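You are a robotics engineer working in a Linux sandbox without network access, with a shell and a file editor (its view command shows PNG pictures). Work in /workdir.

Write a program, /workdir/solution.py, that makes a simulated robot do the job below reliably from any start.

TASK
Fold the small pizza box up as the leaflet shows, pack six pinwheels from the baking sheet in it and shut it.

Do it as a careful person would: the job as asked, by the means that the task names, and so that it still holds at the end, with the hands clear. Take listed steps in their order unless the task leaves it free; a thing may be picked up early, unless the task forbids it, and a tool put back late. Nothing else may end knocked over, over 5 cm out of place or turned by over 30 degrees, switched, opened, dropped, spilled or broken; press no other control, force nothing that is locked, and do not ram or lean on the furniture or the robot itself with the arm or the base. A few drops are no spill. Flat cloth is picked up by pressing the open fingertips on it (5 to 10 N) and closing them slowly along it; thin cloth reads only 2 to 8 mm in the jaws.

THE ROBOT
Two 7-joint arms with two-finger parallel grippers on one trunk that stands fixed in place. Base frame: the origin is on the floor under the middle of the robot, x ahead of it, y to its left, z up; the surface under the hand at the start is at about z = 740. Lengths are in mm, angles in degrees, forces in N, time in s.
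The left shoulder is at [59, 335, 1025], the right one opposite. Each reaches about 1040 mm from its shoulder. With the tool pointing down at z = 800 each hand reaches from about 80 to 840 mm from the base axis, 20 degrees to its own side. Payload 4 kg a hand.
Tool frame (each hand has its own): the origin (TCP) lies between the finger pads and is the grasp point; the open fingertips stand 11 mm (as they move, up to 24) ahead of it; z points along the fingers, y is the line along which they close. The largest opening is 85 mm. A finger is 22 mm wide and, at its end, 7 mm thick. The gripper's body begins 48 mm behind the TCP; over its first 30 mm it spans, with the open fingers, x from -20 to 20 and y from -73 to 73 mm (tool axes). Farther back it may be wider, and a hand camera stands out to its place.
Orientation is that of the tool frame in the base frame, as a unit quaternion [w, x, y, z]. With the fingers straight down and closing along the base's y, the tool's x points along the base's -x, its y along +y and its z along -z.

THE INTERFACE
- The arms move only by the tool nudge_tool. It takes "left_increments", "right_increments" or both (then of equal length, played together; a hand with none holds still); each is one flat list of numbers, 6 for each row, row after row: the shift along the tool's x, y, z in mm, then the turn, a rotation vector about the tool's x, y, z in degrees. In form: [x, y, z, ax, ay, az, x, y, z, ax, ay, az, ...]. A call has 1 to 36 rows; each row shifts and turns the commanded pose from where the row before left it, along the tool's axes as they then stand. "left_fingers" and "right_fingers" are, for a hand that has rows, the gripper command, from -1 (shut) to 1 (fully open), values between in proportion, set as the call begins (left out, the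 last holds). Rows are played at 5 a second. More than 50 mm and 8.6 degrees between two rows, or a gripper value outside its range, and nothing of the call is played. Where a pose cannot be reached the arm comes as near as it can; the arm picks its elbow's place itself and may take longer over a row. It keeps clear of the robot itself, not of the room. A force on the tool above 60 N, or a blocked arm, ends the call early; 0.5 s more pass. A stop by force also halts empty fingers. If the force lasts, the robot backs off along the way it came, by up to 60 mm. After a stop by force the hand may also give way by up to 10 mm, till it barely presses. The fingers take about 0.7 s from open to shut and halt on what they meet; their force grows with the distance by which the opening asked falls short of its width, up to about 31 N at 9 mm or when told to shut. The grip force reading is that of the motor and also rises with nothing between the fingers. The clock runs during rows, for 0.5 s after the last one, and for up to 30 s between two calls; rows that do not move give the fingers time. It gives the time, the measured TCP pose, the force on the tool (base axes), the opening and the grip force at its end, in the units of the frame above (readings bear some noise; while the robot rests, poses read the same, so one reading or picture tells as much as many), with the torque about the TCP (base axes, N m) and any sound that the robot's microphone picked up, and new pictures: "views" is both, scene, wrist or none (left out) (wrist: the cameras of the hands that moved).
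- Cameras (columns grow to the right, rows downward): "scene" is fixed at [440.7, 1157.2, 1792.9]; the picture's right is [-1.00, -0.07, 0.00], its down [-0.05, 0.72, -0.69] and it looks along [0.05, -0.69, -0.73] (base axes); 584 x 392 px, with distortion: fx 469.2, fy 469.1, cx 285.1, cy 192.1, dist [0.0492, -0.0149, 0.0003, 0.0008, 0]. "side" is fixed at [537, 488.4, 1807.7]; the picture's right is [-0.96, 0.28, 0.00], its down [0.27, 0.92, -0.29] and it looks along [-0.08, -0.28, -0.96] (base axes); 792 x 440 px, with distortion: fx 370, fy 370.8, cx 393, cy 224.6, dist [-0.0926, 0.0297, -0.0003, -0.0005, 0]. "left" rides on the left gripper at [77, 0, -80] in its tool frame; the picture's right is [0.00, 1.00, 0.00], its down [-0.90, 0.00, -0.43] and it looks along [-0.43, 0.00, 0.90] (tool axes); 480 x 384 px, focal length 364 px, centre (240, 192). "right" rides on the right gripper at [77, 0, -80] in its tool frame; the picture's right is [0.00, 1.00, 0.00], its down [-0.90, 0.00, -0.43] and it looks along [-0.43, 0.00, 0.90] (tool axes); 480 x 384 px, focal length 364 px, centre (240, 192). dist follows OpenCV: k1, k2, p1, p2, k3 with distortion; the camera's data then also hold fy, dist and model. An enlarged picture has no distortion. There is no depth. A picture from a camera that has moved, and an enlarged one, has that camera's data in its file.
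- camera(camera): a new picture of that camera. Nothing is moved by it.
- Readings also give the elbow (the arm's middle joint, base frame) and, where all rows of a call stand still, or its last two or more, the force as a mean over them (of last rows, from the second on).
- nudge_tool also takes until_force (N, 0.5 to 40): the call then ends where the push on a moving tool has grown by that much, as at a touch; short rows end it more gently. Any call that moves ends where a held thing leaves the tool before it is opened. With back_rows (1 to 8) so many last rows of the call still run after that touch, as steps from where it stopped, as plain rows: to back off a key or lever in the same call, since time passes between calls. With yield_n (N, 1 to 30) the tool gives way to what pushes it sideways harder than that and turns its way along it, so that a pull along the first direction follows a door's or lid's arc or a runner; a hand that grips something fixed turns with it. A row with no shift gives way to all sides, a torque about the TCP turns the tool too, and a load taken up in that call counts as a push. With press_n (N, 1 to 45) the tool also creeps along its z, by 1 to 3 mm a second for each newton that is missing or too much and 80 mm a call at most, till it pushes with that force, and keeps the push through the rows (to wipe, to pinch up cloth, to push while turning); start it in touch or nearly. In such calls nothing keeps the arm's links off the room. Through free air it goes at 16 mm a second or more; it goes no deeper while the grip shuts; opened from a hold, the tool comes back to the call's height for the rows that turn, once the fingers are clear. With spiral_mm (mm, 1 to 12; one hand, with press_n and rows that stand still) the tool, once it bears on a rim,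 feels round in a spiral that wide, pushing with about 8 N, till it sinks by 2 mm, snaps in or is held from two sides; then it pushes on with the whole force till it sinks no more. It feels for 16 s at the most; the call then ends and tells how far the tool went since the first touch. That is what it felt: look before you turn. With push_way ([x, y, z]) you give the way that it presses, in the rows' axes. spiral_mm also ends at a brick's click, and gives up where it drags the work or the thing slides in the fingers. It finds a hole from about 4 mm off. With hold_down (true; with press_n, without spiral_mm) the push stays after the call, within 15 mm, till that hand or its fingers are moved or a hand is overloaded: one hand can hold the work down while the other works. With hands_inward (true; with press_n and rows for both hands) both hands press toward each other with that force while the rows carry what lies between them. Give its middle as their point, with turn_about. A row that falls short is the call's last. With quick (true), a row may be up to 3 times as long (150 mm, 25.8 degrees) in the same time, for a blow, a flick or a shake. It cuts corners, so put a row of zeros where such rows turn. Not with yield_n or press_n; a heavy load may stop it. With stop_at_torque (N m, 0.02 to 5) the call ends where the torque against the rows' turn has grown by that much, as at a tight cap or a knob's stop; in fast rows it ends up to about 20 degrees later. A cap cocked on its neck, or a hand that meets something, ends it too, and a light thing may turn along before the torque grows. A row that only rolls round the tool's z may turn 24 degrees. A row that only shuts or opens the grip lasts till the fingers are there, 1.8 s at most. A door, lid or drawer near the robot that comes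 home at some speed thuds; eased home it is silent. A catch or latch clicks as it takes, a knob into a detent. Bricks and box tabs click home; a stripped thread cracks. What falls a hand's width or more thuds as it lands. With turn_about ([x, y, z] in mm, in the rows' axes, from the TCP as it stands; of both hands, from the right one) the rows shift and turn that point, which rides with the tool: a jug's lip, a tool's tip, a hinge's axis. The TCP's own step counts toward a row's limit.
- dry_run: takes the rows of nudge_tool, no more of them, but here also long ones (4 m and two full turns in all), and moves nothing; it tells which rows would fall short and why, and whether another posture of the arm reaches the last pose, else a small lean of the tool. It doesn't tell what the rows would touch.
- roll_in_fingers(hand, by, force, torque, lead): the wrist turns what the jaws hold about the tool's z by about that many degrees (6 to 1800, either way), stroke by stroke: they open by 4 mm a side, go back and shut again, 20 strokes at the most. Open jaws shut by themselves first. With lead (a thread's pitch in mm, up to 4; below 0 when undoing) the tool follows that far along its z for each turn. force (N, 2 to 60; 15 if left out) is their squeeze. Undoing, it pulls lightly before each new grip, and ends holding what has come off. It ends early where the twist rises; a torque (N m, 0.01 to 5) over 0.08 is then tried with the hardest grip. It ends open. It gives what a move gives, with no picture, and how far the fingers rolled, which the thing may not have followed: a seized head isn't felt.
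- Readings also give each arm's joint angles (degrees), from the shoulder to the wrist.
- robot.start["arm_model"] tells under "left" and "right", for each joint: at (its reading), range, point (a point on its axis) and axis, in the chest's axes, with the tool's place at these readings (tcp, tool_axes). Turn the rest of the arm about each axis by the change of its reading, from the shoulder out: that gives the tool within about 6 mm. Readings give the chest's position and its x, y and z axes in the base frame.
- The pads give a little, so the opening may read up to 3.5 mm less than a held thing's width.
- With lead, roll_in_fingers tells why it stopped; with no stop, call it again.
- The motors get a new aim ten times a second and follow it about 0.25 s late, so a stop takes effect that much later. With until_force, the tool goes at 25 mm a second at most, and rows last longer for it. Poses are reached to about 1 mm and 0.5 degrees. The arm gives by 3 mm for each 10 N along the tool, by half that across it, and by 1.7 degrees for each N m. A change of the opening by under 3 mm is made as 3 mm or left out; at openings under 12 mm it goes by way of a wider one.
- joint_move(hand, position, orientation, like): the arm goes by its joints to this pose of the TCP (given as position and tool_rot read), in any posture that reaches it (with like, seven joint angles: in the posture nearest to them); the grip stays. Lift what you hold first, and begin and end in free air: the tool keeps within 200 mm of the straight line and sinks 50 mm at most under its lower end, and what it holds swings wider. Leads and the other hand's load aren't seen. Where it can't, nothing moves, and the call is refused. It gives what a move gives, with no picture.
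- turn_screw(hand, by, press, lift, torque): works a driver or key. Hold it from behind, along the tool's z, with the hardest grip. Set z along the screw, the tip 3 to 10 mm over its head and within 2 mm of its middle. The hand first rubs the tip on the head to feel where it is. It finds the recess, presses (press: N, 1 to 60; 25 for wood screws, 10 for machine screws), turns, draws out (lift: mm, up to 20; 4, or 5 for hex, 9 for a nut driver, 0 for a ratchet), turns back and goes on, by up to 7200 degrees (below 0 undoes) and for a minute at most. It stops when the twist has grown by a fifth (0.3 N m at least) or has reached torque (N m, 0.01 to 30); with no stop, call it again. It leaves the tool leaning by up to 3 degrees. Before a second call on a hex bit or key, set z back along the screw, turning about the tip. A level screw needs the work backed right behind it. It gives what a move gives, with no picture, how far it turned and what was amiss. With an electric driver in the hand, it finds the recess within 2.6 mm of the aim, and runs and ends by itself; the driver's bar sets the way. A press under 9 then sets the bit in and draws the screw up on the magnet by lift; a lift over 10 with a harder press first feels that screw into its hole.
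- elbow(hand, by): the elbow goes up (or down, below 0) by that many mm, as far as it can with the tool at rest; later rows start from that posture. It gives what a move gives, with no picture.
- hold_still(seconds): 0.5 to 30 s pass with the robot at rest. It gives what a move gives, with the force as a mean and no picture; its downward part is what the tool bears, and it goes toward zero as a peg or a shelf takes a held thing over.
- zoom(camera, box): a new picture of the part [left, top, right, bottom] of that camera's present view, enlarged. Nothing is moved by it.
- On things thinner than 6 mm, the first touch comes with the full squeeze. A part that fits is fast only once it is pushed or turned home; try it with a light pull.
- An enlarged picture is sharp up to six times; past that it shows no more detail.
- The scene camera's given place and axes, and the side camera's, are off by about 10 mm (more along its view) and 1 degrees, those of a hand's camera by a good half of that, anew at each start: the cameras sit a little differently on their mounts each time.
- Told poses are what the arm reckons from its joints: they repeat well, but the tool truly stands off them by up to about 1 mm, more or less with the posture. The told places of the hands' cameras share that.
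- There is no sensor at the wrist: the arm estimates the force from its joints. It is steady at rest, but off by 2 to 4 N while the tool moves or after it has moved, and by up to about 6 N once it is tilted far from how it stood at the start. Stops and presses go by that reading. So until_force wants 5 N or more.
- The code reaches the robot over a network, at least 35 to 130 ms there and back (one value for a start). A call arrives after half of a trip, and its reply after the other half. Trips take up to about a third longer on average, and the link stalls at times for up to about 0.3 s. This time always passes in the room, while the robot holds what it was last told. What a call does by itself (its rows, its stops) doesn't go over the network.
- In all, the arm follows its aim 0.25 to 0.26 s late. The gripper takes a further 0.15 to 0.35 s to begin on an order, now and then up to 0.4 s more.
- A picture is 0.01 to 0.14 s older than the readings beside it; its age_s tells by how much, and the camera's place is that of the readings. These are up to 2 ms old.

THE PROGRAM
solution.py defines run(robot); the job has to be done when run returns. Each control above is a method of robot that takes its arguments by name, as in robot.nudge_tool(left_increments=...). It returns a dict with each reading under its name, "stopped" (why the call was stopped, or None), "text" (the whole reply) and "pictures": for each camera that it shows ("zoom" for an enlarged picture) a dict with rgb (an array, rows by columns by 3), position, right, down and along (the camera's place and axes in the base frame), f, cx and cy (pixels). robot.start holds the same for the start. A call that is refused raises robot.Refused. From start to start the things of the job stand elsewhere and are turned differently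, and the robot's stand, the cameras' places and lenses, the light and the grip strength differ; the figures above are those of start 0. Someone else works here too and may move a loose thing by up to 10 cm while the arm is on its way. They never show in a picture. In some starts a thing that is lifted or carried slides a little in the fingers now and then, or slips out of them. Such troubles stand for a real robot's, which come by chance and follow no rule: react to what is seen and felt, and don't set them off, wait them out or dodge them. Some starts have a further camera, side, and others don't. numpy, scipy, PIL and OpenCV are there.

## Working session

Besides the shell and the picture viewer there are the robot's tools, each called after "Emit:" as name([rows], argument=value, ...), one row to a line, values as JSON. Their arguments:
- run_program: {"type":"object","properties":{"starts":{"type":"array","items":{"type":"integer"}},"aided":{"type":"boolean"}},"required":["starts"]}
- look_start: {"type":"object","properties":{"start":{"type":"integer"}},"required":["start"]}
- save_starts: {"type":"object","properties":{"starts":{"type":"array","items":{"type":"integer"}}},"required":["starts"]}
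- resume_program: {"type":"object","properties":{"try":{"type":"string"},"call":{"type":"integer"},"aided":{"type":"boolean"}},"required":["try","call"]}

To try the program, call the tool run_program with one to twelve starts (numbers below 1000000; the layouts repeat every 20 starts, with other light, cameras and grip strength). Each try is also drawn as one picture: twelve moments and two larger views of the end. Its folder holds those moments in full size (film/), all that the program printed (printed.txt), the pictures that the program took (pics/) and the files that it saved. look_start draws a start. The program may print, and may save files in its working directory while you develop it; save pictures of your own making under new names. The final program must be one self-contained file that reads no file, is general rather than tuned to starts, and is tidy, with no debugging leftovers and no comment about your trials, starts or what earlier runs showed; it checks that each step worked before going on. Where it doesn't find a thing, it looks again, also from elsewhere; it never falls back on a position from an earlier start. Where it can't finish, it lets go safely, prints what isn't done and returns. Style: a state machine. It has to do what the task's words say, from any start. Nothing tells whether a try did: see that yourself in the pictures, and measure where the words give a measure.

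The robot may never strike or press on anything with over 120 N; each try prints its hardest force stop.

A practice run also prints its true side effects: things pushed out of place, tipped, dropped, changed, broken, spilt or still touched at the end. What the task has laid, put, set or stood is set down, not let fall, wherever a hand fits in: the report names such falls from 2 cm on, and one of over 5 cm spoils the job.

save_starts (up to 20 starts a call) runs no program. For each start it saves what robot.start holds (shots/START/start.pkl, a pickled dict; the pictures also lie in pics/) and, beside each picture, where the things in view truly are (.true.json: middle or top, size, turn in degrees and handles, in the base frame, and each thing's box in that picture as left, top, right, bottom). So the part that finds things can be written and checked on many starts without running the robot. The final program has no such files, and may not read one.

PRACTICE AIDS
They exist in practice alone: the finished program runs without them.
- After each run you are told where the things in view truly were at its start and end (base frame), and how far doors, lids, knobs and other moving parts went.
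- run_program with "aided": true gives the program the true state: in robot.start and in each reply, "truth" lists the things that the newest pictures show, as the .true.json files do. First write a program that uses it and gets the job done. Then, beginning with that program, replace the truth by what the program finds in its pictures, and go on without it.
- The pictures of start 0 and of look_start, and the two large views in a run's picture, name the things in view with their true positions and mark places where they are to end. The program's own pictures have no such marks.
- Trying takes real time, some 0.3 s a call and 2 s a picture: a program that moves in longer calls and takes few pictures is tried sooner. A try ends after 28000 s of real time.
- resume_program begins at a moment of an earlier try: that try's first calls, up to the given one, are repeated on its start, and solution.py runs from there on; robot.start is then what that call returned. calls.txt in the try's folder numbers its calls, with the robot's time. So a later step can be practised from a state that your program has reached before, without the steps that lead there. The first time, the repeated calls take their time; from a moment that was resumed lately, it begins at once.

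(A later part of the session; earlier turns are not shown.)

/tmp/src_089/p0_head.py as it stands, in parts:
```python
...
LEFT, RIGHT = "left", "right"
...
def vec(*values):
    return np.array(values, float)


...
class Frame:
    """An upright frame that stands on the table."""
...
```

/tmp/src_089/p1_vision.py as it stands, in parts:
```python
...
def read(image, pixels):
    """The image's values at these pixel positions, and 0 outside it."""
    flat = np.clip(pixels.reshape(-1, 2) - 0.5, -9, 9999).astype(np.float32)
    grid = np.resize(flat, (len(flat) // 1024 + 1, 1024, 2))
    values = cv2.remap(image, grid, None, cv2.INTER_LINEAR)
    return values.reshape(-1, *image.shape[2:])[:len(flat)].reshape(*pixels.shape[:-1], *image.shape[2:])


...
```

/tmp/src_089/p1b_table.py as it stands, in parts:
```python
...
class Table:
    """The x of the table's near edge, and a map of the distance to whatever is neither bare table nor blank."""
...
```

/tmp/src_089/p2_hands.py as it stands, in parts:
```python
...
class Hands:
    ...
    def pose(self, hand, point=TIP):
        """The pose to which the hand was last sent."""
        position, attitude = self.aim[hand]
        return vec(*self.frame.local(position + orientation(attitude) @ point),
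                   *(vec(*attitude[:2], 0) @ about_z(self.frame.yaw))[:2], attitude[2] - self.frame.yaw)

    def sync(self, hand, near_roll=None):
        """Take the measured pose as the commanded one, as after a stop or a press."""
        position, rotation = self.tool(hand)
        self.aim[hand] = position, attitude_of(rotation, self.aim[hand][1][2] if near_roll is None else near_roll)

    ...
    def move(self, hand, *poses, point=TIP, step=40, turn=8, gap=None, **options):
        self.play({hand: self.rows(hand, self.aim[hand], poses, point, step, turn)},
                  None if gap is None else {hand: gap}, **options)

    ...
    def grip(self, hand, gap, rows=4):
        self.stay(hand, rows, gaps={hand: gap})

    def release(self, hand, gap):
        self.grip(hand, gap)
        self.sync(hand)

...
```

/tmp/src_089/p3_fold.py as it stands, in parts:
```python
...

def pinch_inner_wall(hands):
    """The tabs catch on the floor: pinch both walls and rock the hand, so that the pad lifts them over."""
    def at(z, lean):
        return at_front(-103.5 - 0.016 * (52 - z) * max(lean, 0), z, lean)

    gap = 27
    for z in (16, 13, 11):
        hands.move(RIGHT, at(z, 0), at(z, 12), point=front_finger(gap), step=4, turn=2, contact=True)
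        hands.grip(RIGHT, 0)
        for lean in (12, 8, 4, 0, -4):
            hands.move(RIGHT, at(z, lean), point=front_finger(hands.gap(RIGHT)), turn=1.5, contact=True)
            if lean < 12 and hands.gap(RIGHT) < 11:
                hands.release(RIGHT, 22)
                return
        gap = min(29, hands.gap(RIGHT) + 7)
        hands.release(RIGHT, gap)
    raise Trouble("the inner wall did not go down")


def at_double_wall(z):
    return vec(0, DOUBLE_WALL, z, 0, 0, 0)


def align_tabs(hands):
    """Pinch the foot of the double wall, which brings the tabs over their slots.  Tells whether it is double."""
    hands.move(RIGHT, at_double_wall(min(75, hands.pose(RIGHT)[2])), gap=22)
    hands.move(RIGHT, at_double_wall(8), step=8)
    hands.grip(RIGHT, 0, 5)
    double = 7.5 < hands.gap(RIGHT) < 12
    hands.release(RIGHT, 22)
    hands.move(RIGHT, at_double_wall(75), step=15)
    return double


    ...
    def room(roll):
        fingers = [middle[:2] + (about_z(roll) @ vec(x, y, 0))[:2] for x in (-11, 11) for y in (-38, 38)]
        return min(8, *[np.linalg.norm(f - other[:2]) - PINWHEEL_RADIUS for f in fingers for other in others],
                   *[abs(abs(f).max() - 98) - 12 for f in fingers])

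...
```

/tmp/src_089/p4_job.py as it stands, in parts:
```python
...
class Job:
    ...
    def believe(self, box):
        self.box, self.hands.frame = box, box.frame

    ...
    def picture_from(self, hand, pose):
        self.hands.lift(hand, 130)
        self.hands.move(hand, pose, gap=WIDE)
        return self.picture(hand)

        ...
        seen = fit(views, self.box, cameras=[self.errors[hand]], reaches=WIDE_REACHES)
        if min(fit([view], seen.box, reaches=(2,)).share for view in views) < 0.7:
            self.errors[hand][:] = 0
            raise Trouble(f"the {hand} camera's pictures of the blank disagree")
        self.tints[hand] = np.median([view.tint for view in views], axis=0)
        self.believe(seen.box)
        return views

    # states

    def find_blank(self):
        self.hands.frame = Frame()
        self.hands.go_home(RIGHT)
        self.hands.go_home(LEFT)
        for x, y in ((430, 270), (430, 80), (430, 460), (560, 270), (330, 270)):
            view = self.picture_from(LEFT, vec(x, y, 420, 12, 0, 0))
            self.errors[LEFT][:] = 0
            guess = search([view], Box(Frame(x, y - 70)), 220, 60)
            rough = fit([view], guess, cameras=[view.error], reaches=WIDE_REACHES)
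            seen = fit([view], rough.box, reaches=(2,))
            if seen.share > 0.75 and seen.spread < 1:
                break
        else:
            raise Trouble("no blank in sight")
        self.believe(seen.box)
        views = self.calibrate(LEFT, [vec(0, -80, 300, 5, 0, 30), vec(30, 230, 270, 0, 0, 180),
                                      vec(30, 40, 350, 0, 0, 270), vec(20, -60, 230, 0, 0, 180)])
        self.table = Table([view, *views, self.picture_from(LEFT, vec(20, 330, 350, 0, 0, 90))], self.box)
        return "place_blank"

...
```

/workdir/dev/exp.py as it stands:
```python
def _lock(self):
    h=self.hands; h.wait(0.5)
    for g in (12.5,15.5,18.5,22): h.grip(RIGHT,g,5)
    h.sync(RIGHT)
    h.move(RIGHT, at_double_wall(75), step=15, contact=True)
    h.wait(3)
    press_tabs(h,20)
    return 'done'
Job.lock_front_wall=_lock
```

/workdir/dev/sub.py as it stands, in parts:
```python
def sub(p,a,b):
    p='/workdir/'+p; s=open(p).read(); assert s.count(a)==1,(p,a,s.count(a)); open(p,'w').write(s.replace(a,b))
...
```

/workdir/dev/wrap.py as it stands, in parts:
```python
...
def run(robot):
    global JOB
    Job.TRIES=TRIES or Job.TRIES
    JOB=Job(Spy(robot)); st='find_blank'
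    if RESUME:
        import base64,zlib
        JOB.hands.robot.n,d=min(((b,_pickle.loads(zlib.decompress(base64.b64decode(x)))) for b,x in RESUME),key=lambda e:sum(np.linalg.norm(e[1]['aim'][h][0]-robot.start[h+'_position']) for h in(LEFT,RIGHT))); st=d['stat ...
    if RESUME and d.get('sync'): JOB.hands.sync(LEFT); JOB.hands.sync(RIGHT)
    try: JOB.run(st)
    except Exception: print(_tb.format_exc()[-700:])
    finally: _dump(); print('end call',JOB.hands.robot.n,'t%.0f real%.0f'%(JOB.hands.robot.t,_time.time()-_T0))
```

```bash
cd /workdir; cat dev/sub.py; cat > /tmp/e.py <<'E'
exec(open('/workdir/dev/sub.py').read())
sub('src/p3_fold.py','''def pinch_inner_wall(hands):''','''def ease_open(hands):
    """Let go of the double wall step by step, so that its tabs drop into their slots instead of jumping them."""
    for gap in (12.5, 15.5, 18.5):
        hands.grip(RIGHT, gap, 5)
    hands.release(RIGHT, 22)


def pinch_inner_wall(hands):''')
sub('src/p3_fold.py','''                hands.release(RIGHT, 22)
                return
''','''                ease_open(hands)
                return
''')
sub('src/p3_fold.py','''    hands.move(RIGHT, at_double_wall(8), step=8)
    hands.grip(RIGHT, 0, 5)
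    double = 7.5 < hands.gap(RIGHT) < 12
    hands.release(RIGHT, 22)
''','''    hands.sync(RIGHT)
    hands.move(RIGHT, at_double_wall(8), step=4, until_force=15)
    double = hands.pose(RIGHT)[2] < 14
    if double:
        hands.grip(RIGHT, 0, 5)
        double = 7.5 < hands.gap(RIGHT) < 12
        ease_open(hands)
''')
sub('src/p4_job.py','''        self.table = Table([view, *views, self.picture_from(LEFT, vec(20, 330, 350, 0, 0, 90))], self.box)
''','''        self.table = self.map_table([view, *views])
''')
sub('src/p4_job.py','''    # states
''','''    def map_table(self, views):
        """Add pictures of what the fingers may have hidden at both ends of the blank, and map the free room."""
        views.append(self.picture_from(LEFT, vec(20, 330, 350, 0, 0, 90)))
        self.hands.frame = Frame()
        views += [self.picture_from(LEFT, vec(470, y, 420, 12, 0, 0)) for y in (480, 40)]
        self.believe(self.box)
        return Table(views, self.box)

    # states
''')
E
python3 /tmp/e.py; diff -r /tmp/src_089 src; python3 dev/build.py
```

```text
def sub(p,a,b):
    p='/workdir/'+p; s=open(p).read(); assert s.count(a)==1,(p,a,s.count(a)); open(p,'w').write(s.replace(a,b))
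def between(p,a,b,new):
    p='/workdir/'+p; s=open(p).read(); i=s.index(a); j=s.index(b,i); open(p,'w').write(s[:i]+new+s[j:])
diff -r /tmp/src_089/p3_fold.py src/p3_fold.py
157a158,164
> def ease_open(hands):
>     """Let go of the double wall step by step, so that its tabs drop into their slots instead of jumping them."""
>     for gap in (12.5, 15.5, 18.5):
>         hands.grip(RIGHT, gap, 5)
>     hands.release(RIGHT, 22)
> 
> 
170c177
<                 hands.release(RIGHT, 22)
---
>                 ease_open(hands)
184,187c191,197
<     hands.move(RIGHT, at_double_wall(8), step=8)
<     hands.grip(RIGHT, 0, 5)
<     double = 7.5 < hands.gap(RIGHT) < 12
<     hands.release(RIGHT, 22)
---
>     hands.sync(RIGHT)
>     hands.move(RIGHT, at_double_wall(8), step=4, until_force=15)
>     double = hands.pose(RIGHT)[2] < 14
>     if double:
>         hands.grip(RIGHT, 0, 5)
>         double = 7.5 < hands.gap(RIGHT) < 12
>         ease_open(hands)
diff -r /tmp/src_089/p4_job.py src/p4_job.py
160a161,168
>     def map_table(self, views):
>         """Add pictures of what the fingers may have hidden at both ends of the blank, and map the free room."""
>         views.append(self.picture_from(LEFT, vec(20, 330, 350, 0, 0, 90)))
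>         self.hands.frame = Frame()
>         views += [self.picture_from(LEFT, vec(470, y, 420, 12, 0, 0)) for y in (480, 40)]
>         self.believe(self.box)
>         return Table(views, self.box)
> 
180c188
<         self.table = Table([view, *views, self.picture_from(LEFT, vec(20, 330, 350, 0, 0, 90))], self.box)
---
>         self.table = self.map_table([view, *views])
```

```bash
cd /workdir; ls; ls src dev; wc -l src/*
```

```text
dev
pics
runs
shots
solution.py
src
start0
dev:
brief.sh
build.py
close047.py
exp.py
f.sh
kin.py
last.sh
lay.py
lib0.py
lib1.py
m.py
plan.py
reach.py
rect.py
resight.py
show.py
sub.py
sum.sh
t2.sh
tr.sh
vis.py
wrap.py

src:
p0_head.py
p1_vision.py
p1b_table.py
p1c_food.py
p2_hands.py
p3_fold.py
p4_job.py
  205 src/p0_head.py
  326 src/p1_vision.py
   65 src/p1b_table.py
   39 src/p1c_food.py
  264 src/p2_hands.py
  425 src/p3_fold.py
  491 src/p4_job.py
 1815 total
```

```bash
cd /workdir; diff -r /tmp/src_089 src; cat dev/build.py; cat dev/sum.sh; cat dev/tr.sh
```

```text
diff -r /tmp/src_089/p3_fold.py src/p3_fold.py
157a158,164
> def ease_open(hands):
>     """Let go of the double wall step by step, so that its tabs drop into their slots instead of jumping them."""
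>     for gap in (12.5, 15.5, 18.5):
>         hands.grip(RIGHT, gap, 5)
>     hands.release(RIGHT, 22)
> 
> 
170c177
<                 hands.release(RIGHT, 22)
---
>                 ease_open(hands)
184,187c191,197
<     hands.move(RIGHT, at_double_wall(8), step=8)
<     hands.grip(RIGHT, 0, 5)
<     double = 7.5 < hands.gap(RIGHT) < 12
<     hands.release(RIGHT, 22)
---
>     hands.sync(RIGHT)
>     hands.move(RIGHT, at_double_wall(8), step=4, until_force=15)
>     double = hands.pose(RIGHT)[2] < 14
>     if double:
>         hands.grip(RIGHT, 0, 5)
>         double = 7.5 < hands.gap(RIGHT) < 12
>         ease_open(hands)
diff -r /tmp/src_089/p4_job.py src/p4_job.py
160a161,168
>     def map_table(self, views):
>         """Add pictures of what the fingers may have hidden at both ends of the blank, and map the free room."""
>         views.append(self.picture_from(LEFT, vec(20, 330, 350, 0, 0, 90)))
>         self.hands.frame = Frame()
>         views += [self.picture_from(LEFT, vec(470, y, 420, 12, 0, 0)) for y in (480, 40)]
>         self.believe(self.box)
>         return Table(views, self.box)
> 
180c188
<         self.table = Table([view, *views, self.picture_from(LEFT, vec(20, 330, 350, 0, 0, 90))], self.box)
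---
>         self.table = self.map_table([view, *views])
#!/usr/bin/env python3
# build.py [final] [stop=STATE] [peek=a,b] [resume=RUN:CALL]
import sys,glob,base64,zlib
a=dict((x.split('=')+[''])[:2] for x in sys.argv[1:])
s=''.join(open(f).read() for f in sorted(glob.glob('/workdir/src/p*.py'),key=lambda f:f.replace('_',' ')))
if 'final' not in a:
    if 'exp' in a: s+='\n'+open('/workdir/dev/exp.py').read()
    R,base=None,0
    if 'resume' in a:
        R=[]
        for x in a['resume'].split(','):
            r,st,b=x.split(':'); R.append((int(b),base64.b64encode(zlib.compress(open(f'/workdir/runs/{int(r):03d}_start{st}/state_{b}.pkl','rb').read())).decode()))
    s+='\nTRIES=%s'%a.get('tries',0)+'\nSTOP=%r; PEEK=%r; BASE=%s; RESUME=%r\n'%(a.get('stop'),[x for x in a.get('peek','').split(',') if x],base,R)+open('/workdir/dev/wrap.py').read()
open('/workdir/solution.py','w').write(s); compile(s,'s','exec')
#!/bin/bash
# sum.sh RUN: one or two lines per start
for d in /workdir/runs/$1_*; do echo "# $(basename $d) $(grep -c '^==' $d/log.txt) states, $(tail -1 $d/log.txt) $(grep -q 'The box is folded' $d/log.txt && echo OK || echo FAIL) $(grep -o 'shut 0.*' $d/log.txt | tail -1 | sed -E 's/shut (....).*LID/\1 LID/')"; grep -E "^[a-z_ ]*: |Trace|Error|Not done|thud|crack" $d/log.txt | cut -c1-130; grep -o -E " (-h|f[0-9]+\.[0-9])" $d/log.txt | tr -d '\n'; done
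#!/bin/bash
# tr.sh RUNDIR from to : trace lines without joints
awk -v a=$2 -v b=$3 '$1>=a && $1<=b' /workdir/runs/$1*/trace.txt | sed -E 's/ j[-0-9,]+ / /g; s/nudge //; s/ +/ /g; s/ tip//; s/\[.the robot.*//; s/ t[0-9]+ / /; s/ t[0-9]+ / /' | cut -c1-${4:-150}
```

```bash
cd /workdir; cat src/p4_job.py
```

```text
# ---------------------------------------------------------------- the job

SIDES = (FAR, NEAR)
LID_PANELS = ["back wall", "lid", "flap", wing_name(NEAR), wing_name(FAR)]
FRONT_PANELS = ["front wall", "wall top", "inner wall"]
OVERVIEW = vec(10, 60, 300, 0, 0, 180)
WHOLE_BOX = [vec(0, 100, 370, 0, 0, 270), vec(0, 300, 370, 0, 0, 270)]
OVER_LID = vec(0, 260, 370, 0, -10, 270)
FROM_NEAR, FROM_FRONT = vec(-130, 20, 290, -15, 0, 0), vec(0, -150, 190, 0, -20, -270)
OVER_FRONT = vec(0, -150, 270, 0, -20, -270)
BEHIND_TRAY = vec(0, 170, 290, 0, 5, 270)
OVER_FRONT_EARS, OVER_FRONT_WALL = vec(-20, -110, 250, 0, -12, -90), vec(0, -150, 230, 0, -10, 0)
ELSEWHERE = [(0, 0, 0), (-40, -30, 30), (30, 20, 50)]
SPRUNG_BACK = {"front wall": 51.0, "wall top": 57.0, "inner wall": 50.0}
LOCKED = {"front wall": 89.5, "wall top": 85.0, "inner wall": 94.0,
          **{side_name(su): 88.8 for su in SIDES}, **{ear_name(su, -1): 89.6 for su in SIDES}}
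LYING_BACK = {"back wall": 29.0, "lid": 0.0, **dict.fromkeys(LID_PANELS[2:], 68.0)}
HALF_SHUT = {"back wall": 89.5, "lid": 64.0, "flap": 68.0, **{wing_name(su): 90.0 for su in SIDES},
             **{ear_name(su, 1): 90.0 for su in SIDES}}
SHUT = {**HALF_SHUT, "lid": 90.0, "flap": 92.0}


# After trouble in a state: the state to go on with, and the panels that may have been left at any angle.
RECOVERY = {
    "fold_sides": ("fold_sides", [name for su in SIDES for name in side_panels(su)]),
    "fold_front_ears": ("fold_front_ears", FRONT_EARS),
    "lift_front_wall": ("lift_front_wall", FRONT_PANELS),
    "roll_front_wall": ("lift_front_wall", FRONT_PANELS),
    "lock_front_wall": ("lift_front_wall", FRONT_PANELS),
    "fold_back_ears": ("fold_back_ears", [ear_name(su, 1) for su in SIDES]),
    "fold_back_wall": ("fold_back_wall", LID_PANELS),
    "fold_lid_edges": ("fold_lid_edges", LID_PANELS[2:]),
    **dict.fromkeys(("shut_wings", "inspect_wings", "shut_flap"), ("inspect_lid", [])),
}


class Job:
    """A state machine.  Each state does a step, checks it and names the next state.

    After Trouble the hands let go and the box is sought again; each state
    measures what is done already and does only the rest.
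    """

    TRIES = 4

    def __init__(self, robot):
        self.hands = Hands(robot)
        self.errors, self.tints = {LEFT: np.zeros(7), RIGHT: np.zeros(7)}, {}
        self.box = Box(Frame(430, 200))
        self.table, self.sheet, self.filled = None, None, []

    def run(self, state="find_blank"):
        entries, doubtful = Counter(), None
        while state != "done" and entries[state] < self.TRIES:
            entries[state] += 1
            try:
                if doubtful is not None and state not in ("find_blank", "inspect_lid"):
                    self.find_box_again(doubtful)
                state, doubtful = getattr(self, state)(), None
            except Trouble as trouble:
                print(f"{state}: {trouble}")
                state, doubtful = RECOVERY.get(state, (state, []))
                self.let_go()
        if state == "done":
            print("The box is folded, packed with six pinwheels and shut.")
        else:
            self.let_go()
            print(f"Not done: {state.replace('_', ' ')} and the steps after it.")

    def let_go(self):
        """Open both hands a little and take them up, as far as that goes; first the one that was at work."""
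        for hand in sorted((LEFT, RIGHT), key=lambda hand: hand != self.hands.moved_last):
            try:
                if hand not in self.hands.holding:
                    self.hands.release(hand, min(WIDE, self.hands.gap(hand) + 20))
                self.hands.lift(hand, 320)
            except Trouble as trouble:
                print(f"letting go: {trouble}")

    def park(self, hand):
        """Take a hand out of the other's way."""
        self.hands.lift(hand, 130)
        roll = self.hands.pose(hand)[5]
        self.hands.move(hand, vec(0, 300, 330, 5, 10, roll) if hand == LEFT else vec(-20, -330, 260, 0, -10, roll))

    # looking

    def believe(self, box):
        self.box, self.hands.frame = box, box.frame

    def picture(self, hand):
        self.hands.stay(hand, 1)
        shot = self.hands.call("camera", camera=hand)["pictures"][hand]
        return View(shot, self.errors[hand], self.hands.balls(), self.tints.get(hand))

    def picture_from(self, hand, pose):
        self.hands.lift(hand, 130)
        self.hands.move(hand, pose, gap=WIDE)
        return self.picture(hand)

    def sight(self, views, unsure, doubtful):
        """Fit the box to the pictures; `unsure` gives, for some lists of panels, the first one's likely angles."""
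        expected = replace(self.box, doubtful=doubtful)
        loose = {name: 2.0 for name, angle in expected.angles.items() if angle and angle != LOCKED.get(name)}
        fits = []
        for lost in (False, True):
            rough = fit(views, search(views, expected, 135, 36) if lost else expected, loose, reaches=(12, 8, 5))
            for order in permutations(unsure):
                box = rough.box
                for names, (low, high) in order:
                    box = box.having({names[0]: scan_angle(views, box, names, np.arange(low, high + 1, 2.0))})
                fits.append(fit(views, box, {**loose, **{names[0]: 5.0 for names, _ in unsure}},
                                reaches=(8, 5, 3, 3, 2)))
            best = max(fits, key=lambda seen: seen.share)
            if best.sure:
                break
        return best

    def look(self, hand, poses, *unsure, doubtful=()):
        """From one or two poses, find the box and the angles in `unsure`; looks from elsewhere if need be."""
        views = []
        for shift in ELSEWHERE:
            views += [self.picture_from(hand, shifted(pose, *shift)) for pose in np.atleast_2d(poses)]
            seen = self.sight(views[-2:], unsure, doubtful)
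            placed = seen.sure or (seen.good and seen.box.frame.offset(self.box.frame) < 30)
            if placed and all(max(seen.panel_shares.get(name, 0) for name in names) > 0.4 for names, _ in unsure):
                self.believe(replace(seen.box, doubtful=()))
                return views[-1]
        raise Trouble("the box could not be made out")

    def look_at_ear(self, hand, pose, su, sv):
        name = ear_name(su, sv)
        for shift in ELSEWHERE:
            view = self.look(hand, shifted(pose, *shift), doubtful=[name])
            angle = ear_angle(view, self.box, su, sv)
            if angle is not None:
                self.box = self.box.having({name: angle})
                return angle
        raise Trouble(f"the {name} could not be made out")

    def find_box_again(self, doubtful):
        for hand in (RIGHT, LEFT):
            with suppress(Trouble):
                self.hands.go_home(hand)
        self.look(LEFT, WHOLE_BOX, doubtful=doubtful)

    def calibrate(self, hand, poses):
        """Picture the flat blank from several sides, and fit its place together with the camera's errors."""
        views = [self.picture_from(hand, pose) for pose in poses]
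        self.errors[hand][:] = 0
        seen = fit(views, self.box, cameras=[self.errors[hand]], reaches=WIDE_REACHES)
        if min(fit([view], seen.box, reaches=(2,)).share for view in views) < 0.7:
            self.errors[hand][:] = 0
            raise Trouble(f"the {hand} camera's pictures of the blank disagree")
        self.tints[hand] = np.median([view.tint for view in views], axis=0)
        self.believe(seen.box)
        return views

    def map_table(self, views):
        """Add pictures of what the fingers may have hidden at both ends of the blank, and map the free room."""
        views.append(self.picture_from(LEFT, vec(20, 330, 350, 0, 0, 90)))
        self.hands.frame = Frame()
        views += [self.picture_from(LEFT, vec(470, y, 420, 12, 0, 0)) for y in (480, 40)]
        self.believe(self.box)
        return Table(views, self.box)

    # states

    def find_blank(self):
        self.hands.frame = Frame()
        self.hands.go_home(RIGHT)
        self.hands.go_home(LEFT)
        for x, y in ((430, 270), (430, 80), (430, 460), (560, 270), (330, 270)):
            view = self.picture_from(LEFT, vec(x, y, 420, 12, 0, 0))
            self.errors[LEFT][:] = 0
            guess = search([view], Box(Frame(x, y - 70)), 220, 60)
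            rough = fit([view], guess, cameras=[view.error], reaches=WIDE_REACHES)
            seen = fit([view], rough.box, reaches=(2,))
            if seen.share > 0.75 and seen.spread < 1:
                break
        else:
            raise Trouble("no blank in sight")
        self.believe(seen.box)
        views = self.calibrate(LEFT, [vec(0, -80, 300, 5, 0, 30), vec(30, 230, 270, 0, 0, 180),
                                      vec(30, 40, 350, 0, 0, 270), vec(20, -60, 230, 0, 0, 180)])
        self.table = self.map_table([view, *views])
        return "place_blank"

    def place_blank(self):
        """Bring the blank to where both arms reach all of it."""
        table, goal = self.table, self.table.best_place()
        for _ in range(8):
            self.look(LEFT, OVERVIEW)
            now = self.box.frame
            turn, way = goal.yaw - now.yaw, math.hypot(goal.x - now.x, goal.y - now.y)
            if table.cost(now) < table.cost(goal) + 1.5 or (abs(turn) <= 2.5 and way < 5):
                return "calibrate_right"
            then = table.turning_place(now, goal) if abs(turn) > 2.5 else replace(goal, yaw=now.yaw)
            if abs(turn) > 2.5 and now.offset(then) < 20:
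                turn_blank(self.hands, turn)
                then = replace(now, yaw=goal.yaw)
            else:
                slide_blank(self.hands, now.local((then.x, then.y, 0))[:2])
            self.believe(Box(then))
        raise Trouble("the blank does not go where it is pushed")

    def calibrate_right(self):
        self.park(LEFT)
        self.calibrate(RIGHT, [vec(-10, -90, 270, 0, -15, -20), vec(-10, -60, 220, 0, -20, -110),
                               vec(20, -100, 250, 0, -12, -190)])
        return "fold_sides"

    def hold_floor(self, hand):
        if hand not in self.hands.holding:
            self.park(LEFT if hand == RIGHT else RIGHT)
            self.hands.lift(hand, 130)
            pose = vec(30, 20, 8.5, 10, 30, 270) if hand == LEFT else vec(-40, -40, 5, -10, -30, -20)
            self.hands.hold_down(hand, pose, 40)

    def fold_sides(self):
        for su in SIDES:
            hand, holder, roll = (LEFT, RIGHT, 270) if su == FAR else (RIGHT, LEFT, -90)
            name, outward, v = side_name(su), (su, 0), -10 if su == FAR else 0
            over = vec(0, 60, 260, 0, 5, roll) if su == FAR else vec(0, -70, 260, 0, -15, roll)
            unsure = side_panels(su), (0, 100)
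            self.hold_floor(holder)
            for _ in range(6):
                self.look(hand, over, unsure)
                if self.box.angle(name) > 80:
                    break
                if self.box.angle(name) < 6:
                    scoop(self.hands, hand, (su * (SIDE_HINGE + SIDE_HEIGHT), v), outward, roll, 16, 28)
                    self.box = self.box.having({name: 10})
                else:
                    overfold(self.hands, hand, (su * SIDE_HINGE, v), outward, SIDE_HEIGHT, roll, 152,
                             (8 * su, 15 * su), 10)
                    self.box = self.box.having({name: 84, ear_name(su, -1): -4, ear_name(su, 1): -4})
            else:
                raise Trouble(f"the {name} does not stand")
        return "fold_front_ears"

    def fold_front_ears(self):
        self.hold_floor(LEFT)
        for su in (NEAR, FAR):
            name = ear_name(su, -1)
            for angle in (138, 144, 150, None):
                if self.look_at_ear(RIGHT, OVER_FRONT_EARS, su, -1) > 72:
                    break
                if angle is None:
                    raise Trouble(f"the {name} does not stay in")
                fold_ear(self.hands, RIGHT, su, -1, (0, -5, -90), self.box.angle(side_name(su)), angle, 7)
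                straighten_side(self.hands, su)
        return "lift_front_wall"

    def lift_front_wall(self):
        """Crease the wall's top while it lies on the table, then get the wall itself off the table."""
        hands = self.hands
        self.hold_floor(LEFT)
        for _ in range(8):
            self.look(RIGHT, [OVER_FRONT_EARS, OVER_FRONT_WALL], (FRONT_PANELS[1:], (0, 80)), (FRONT_PANELS, (0, 90)))
            wall, top = self.box.angle("front wall"), self.box.angle("wall top")
            if wall > 80:
                return "lock_front_wall"
            if wall > 12 and top < 35:
                raise Trouble("the top of the front wall has unfolded")
            if wall > 12:
                return "roll_front_wall"
            if top < 5:
                scoop(hands, RIGHT, (12, INNER_EDGE), (0, -1), 0, 15, 42)
                self.box = self.box.having({"wall top": 12})
            elif top < 45:
                overfold(hands, RIGHT, (12, TOP_HINGE), (0, -1), TOP_HINGE - INNER_EDGE, 0, 116, (0, -8), 7, first=8)
                self.box = self.box.having({"wall top": 57, "inner wall": 3})
            else:
                scoop(hands, RIGHT, (12, -152.5), (0, -1), 0, 15, 32, gap=76, clear=34)
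                self.box = self.box.having({"front wall": 18})
        raise Trouble("the front wall does not come off the table")

    def roll_front_wall(self):
        self.hold_floor(LEFT)
        self.hands.clicks = 0
        raise_front_wall(self.hands, self.box.angle("front wall"))
        self.box = self.box.having(SPRUNG_BACK)
        roll_inner_wall(self.hands)
        pinch_inner_wall(self.hands)
        self.box = self.box.having(LOCKED)
        return "lock_front_wall"

    def lock_front_wall(self):
        self.hold_floor(LEFT)
        for force in (20, 28, 36):
            double = align_tabs(self.hands)
            self.box = self.box.having(LOCKED if double else SPRUNG_BACK)
            if not double:
                return "lift_front_wall"
            press_tabs(self.hands, force)
            if self.hands.clicks >= 2:
                break
        if not self.hands.clicks:
            raise Trouble("the tabs did not click home")
        return "fold_back_ears"

    def fold_back_ears(self):
        over = vec(10, 120, 250, 5, 5, 270)
        self.hands.lift(RIGHT, 130)
        self.look(LEFT, over)
        pinch_front(self.hands, RIGHT, 0)
        for su in SIDES:
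            name = ear_name(su, 1)
            for angle in (150, 154, 158, None):
                if self.look_at_ear(LEFT, over, su, 1) > 79:
                    break
                if angle is None:
                    raise Trouble(f"the {name} does not stay in")
                fold_ear(self.hands, LEFT, su, 1, (10 if su == NEAR else 0, 8, 270), 88.8, angle, 5)
        self.hands.release(RIGHT, 36)
        return "fold_back_wall"

    def fold_back_wall(self):
        hands = self.hands
        self.park(RIGHT)
        self.look(LEFT, vec(10, 0, 260, 0, 0, 180), (LID_PANELS, (0, 60)))
        slide = float(np.clip(self.box.frame.y - 125, 20, 95))
        pinch_front(hands, LEFT, 180)
        tip_tray(hands, slide)
        hands.release(LEFT, 36)
        x, y, _ = self.box.frame.world(-slide * V)
        self.believe(Box(replace(self.box.frame, x=x, y=y), {**self.box.angles, "back wall": 29}))
        hands.lift(LEFT, 300)
        self.look(LEFT, OVER_LID, (LID_PANELS, (0, 60)))
        if self.box.angle("back wall") < 15:
            raise Trouble("the back wall lies flat again")
        return "fold_lid_edges"

    def fold_lid_edges(self):
        self.hands.move(RIGHT, vec(0, DOUBLE_WALL, 150, 0, 0, 0))
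        pinch_front(self.hands, RIGHT, 0)
        for name, su in ((wing_name(FAR), FAR), (wing_name(NEAR), NEAR), ("flap", 0)):
            for tried in range(3):
                self.look(LEFT, OVER_LID, ([name], (-6, 100)))
                if self.box.angle(name) > 58 - 4 * tried:
                    break
                if tried == 2:
                    raise Trouble(f"the {name} does not stay folded")
                slope = self.box.angle("back wall")
                if su:
                    fold_wing(self.hands, su, slope, self.box.angle(name))
                else:
                    fold_flap(self.hands, slope, self.box.angle(name))
                self.box = self.box.having({name: 68})
        self.hands.release(RIGHT, 36)
        self.hands.lift(RIGHT, 130)
        return "pack"

    def pinwheels(self, view):
        return [self.box.frame.local(middle) for middle in find_pinwheels(view, self.table.edge)]

    def loose_pinwheels(self):
        """Seek pinwheels outside the box: first where the last ones were, then all around."""
        places = [(460, -220), (620, -220), (460, -400), (620, -400), (360, -60), (600, -30), (340, 140)]
        for x, y in [self.sheet, *places] if self.sheet else places:
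            u, v, _ = self.box.frame.local((x, y, 0))
            seen = self.pinwheels(self.picture_from(RIGHT, vec(u - 60, v, 270, 0, -10 * (y > -100), 0)))
            loose = [middle for middle in seen if abs(middle[:2]).max() > 100]
            if loose:
                self.sheet = tuple(self.box.frame.world(np.mean(loose, axis=0))[:2])
                return loose
        raise Trouble("no more pinwheels in sight")

    def holds_food(self):
        return shows_held(self.picture(RIGHT), self.hands)

    def open_low(self, pose):
        """Open the fingers just over pinwheel height: they seem empty, but nothing must fall if they are not."""
        self.hands.move(RIGHT, shifted(pose, dz=17), point=TCP, step=15)
        self.hands.release(RIGHT, 53)

    def pick(self, middle, others):
        """Take the pinwheel that was seen at `middle`; tells whether it is in the fingers."""
        hands, roll = self.hands, free_roll(middle, others)
        for _ in range(3):
            hands.move(RIGHT, vec(*middle[:2], HOVER_Z + 25 * (middle[1] > -170), 0, 0, roll), point=TCP, gap=62)
            aimed, seen = middle, self.pinwheels(self.picture(RIGHT))
            middle = min(seen, key=lambda each: apart(each, aimed), default=None)
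            if middle is None or apart(middle, aimed) > 30:
                return False
            if apart(middle, aimed) < 10:
                break
        grasp = vec(*middle[:2], GRASP_Z, 0, 0, roll)
        hands.move(RIGHT, shifted(grasp, dz=30), grasp, point=TCP, step=15)
        if not grip_gently(hands):
            hands.release(RIGHT, 53)
            return False
        hands.move(RIGHT, shifted(grasp, dz=32), point=TCP, step=10)
        if self.holds_food():
            return True
        self.open_low(grasp)
        return False

    def put(self, spot):
        """Carry the pinwheel over the front wall and set it down on its spot."""
        hands = self.hands
        pose = hands.pose(RIGHT, TCP)
        low = vec(spot[0], -150, pose[2], 0, 0, pose[5]) if pose[1] < -150 else pose
        down = vec(*spot, GRASP_Z - SHEET_FLOOR + BOX_FLOOR - 0.3, 0, 0, 0)
        over = vec(*spot, OVER_WALL_Z, 0, 0, 0)
        hands.move(RIGHT, low, vec(*low[:2], OVER_WALL_Z, *low[3:]), over, point=TCP, step=20)
        with suppress(Trouble):
            self.look(LEFT, BEHIND_TRAY)
        hands.move(RIGHT, over, shifted(down, dz=32), point=TCP, step=15)
        if self.holds_food():
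            hands.move(RIGHT, shifted(down, dz=8), down, point=TCP, step=6)
            hands.release(RIGHT, 53)
            self.filled.append(spot)
        else:
            self.open_low(down)

    def pack(self):
        """Set the pinwheels down one by one.  One that has fallen into the box is taken up and set down anew."""
        for _ in range(12):
            self.hands.lift(RIGHT, 130)
            self.hands.move(RIGHT, vec(0, -220, 200, 0, 0, 0))
            view = self.look(LEFT, BEHIND_TRAY)
            covered = [spot for spot in SPOTS
                       if dough_at(view, patch(self.box.frame.world((*spot, PINWHEEL_Z)), 10, 2.0)).mean() > 0.3]
            self.filled = [spot for spot in self.filled if spot in covered]
            if len(self.filled) == len(SPOTS):
                return "shut_wings"
            astray = [middle for middle in self.pinwheels(view) if abs(middle[:2]).max() < 100
                      and all(apart(middle, spot) > 15 for spot in self.filled)]
            *others, middle = sorted(astray or self.loose_pinwheels(), key=lambda each: each[1])
            spot = min((spot for spot in SPOTS if spot not in self.filled),
                       key=lambda spot: (spot in covered and apart(spot, middle) > 40,
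                                         apart(spot, middle) * len(astray)))
            if self.pick(middle, others + self.filled):
                self.put(spot)
        raise Trouble("not all six pinwheels are in the box")

    def shut_wings(self):
        hands = self.hands
        hands.move(RIGHT, vec(-150, -80, 280, -8, -14, -55), point=TCP, gap=60)
        self.look(LEFT, OVER_LID, (LID_PANELS, (0, 60)))
        if self.box.angle("back wall") > 48:
            raise Trouble("the lid does not lie back")
        raise_lid(hands, self.box.angle("back wall"))
        guide_wings(hands)
        hands.move(LEFT, shifted(hands.pose(LEFT), 5, 20, 60))
        keep_lid_down(hands, 66)
        hands.move(RIGHT, shifted(hands.pose(RIGHT), -5, 10, 70))
        return "inspect_wings"

    def inspect_wings(self):
        self.box = self.box.having(HALF_SHUT)
        self.look(RIGHT, FROM_FRONT, (LID_PANELS[1:], (40, 80)), *[([wing_name(su)], (60, 100)) for su in SIDES])
        if min(self.box.angle(wing_name(su)) for su in SIDES) < 83:
            raise Trouble("a wing is outside the box")
        return "shut_flap"

    def shut_flap(self):
        hands = self.hands
        hands.move(RIGHT, vec(0, -110, 190, 0, -15, 0))
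        take_flap(hands)
        tuck_flap(hands)
        press_lid(hands)
        hands.move(LEFT, vec(0, 140, 40, 0, 0, 270), vec(0, 160, 200, 0, 0, 270))
        return "inspect_lid"

    def inspect_lid(self):
        """With the hands off, see how the lid stands."""
        self.park(LEFT)
        self.hands.wait(5)
        views = [self.picture_from(RIGHT, pose) for pose in (FROM_NEAR, OVER_FRONT)]
        frame = fit(views, replace(self.box.having(SHUT), doubtful=LID_PANELS), reaches=(12, 8, 5, 3)).box.frame
        self.believe(replace(self.box, frame=frame))
        lid = lid_angle(views, self.box)
        if lid is None:
            self.box = self.box.having(LYING_BACK)
            return "shut_wings"
        if lid < 71:
            keep_lid_down(self.hands, min(lid, 66))
            return "inspect_wings"
        if lid < 87:
            return "shut_flap"
        self.park(RIGHT)
        return "done"


def run(robot):
    Job(robot).run()
```

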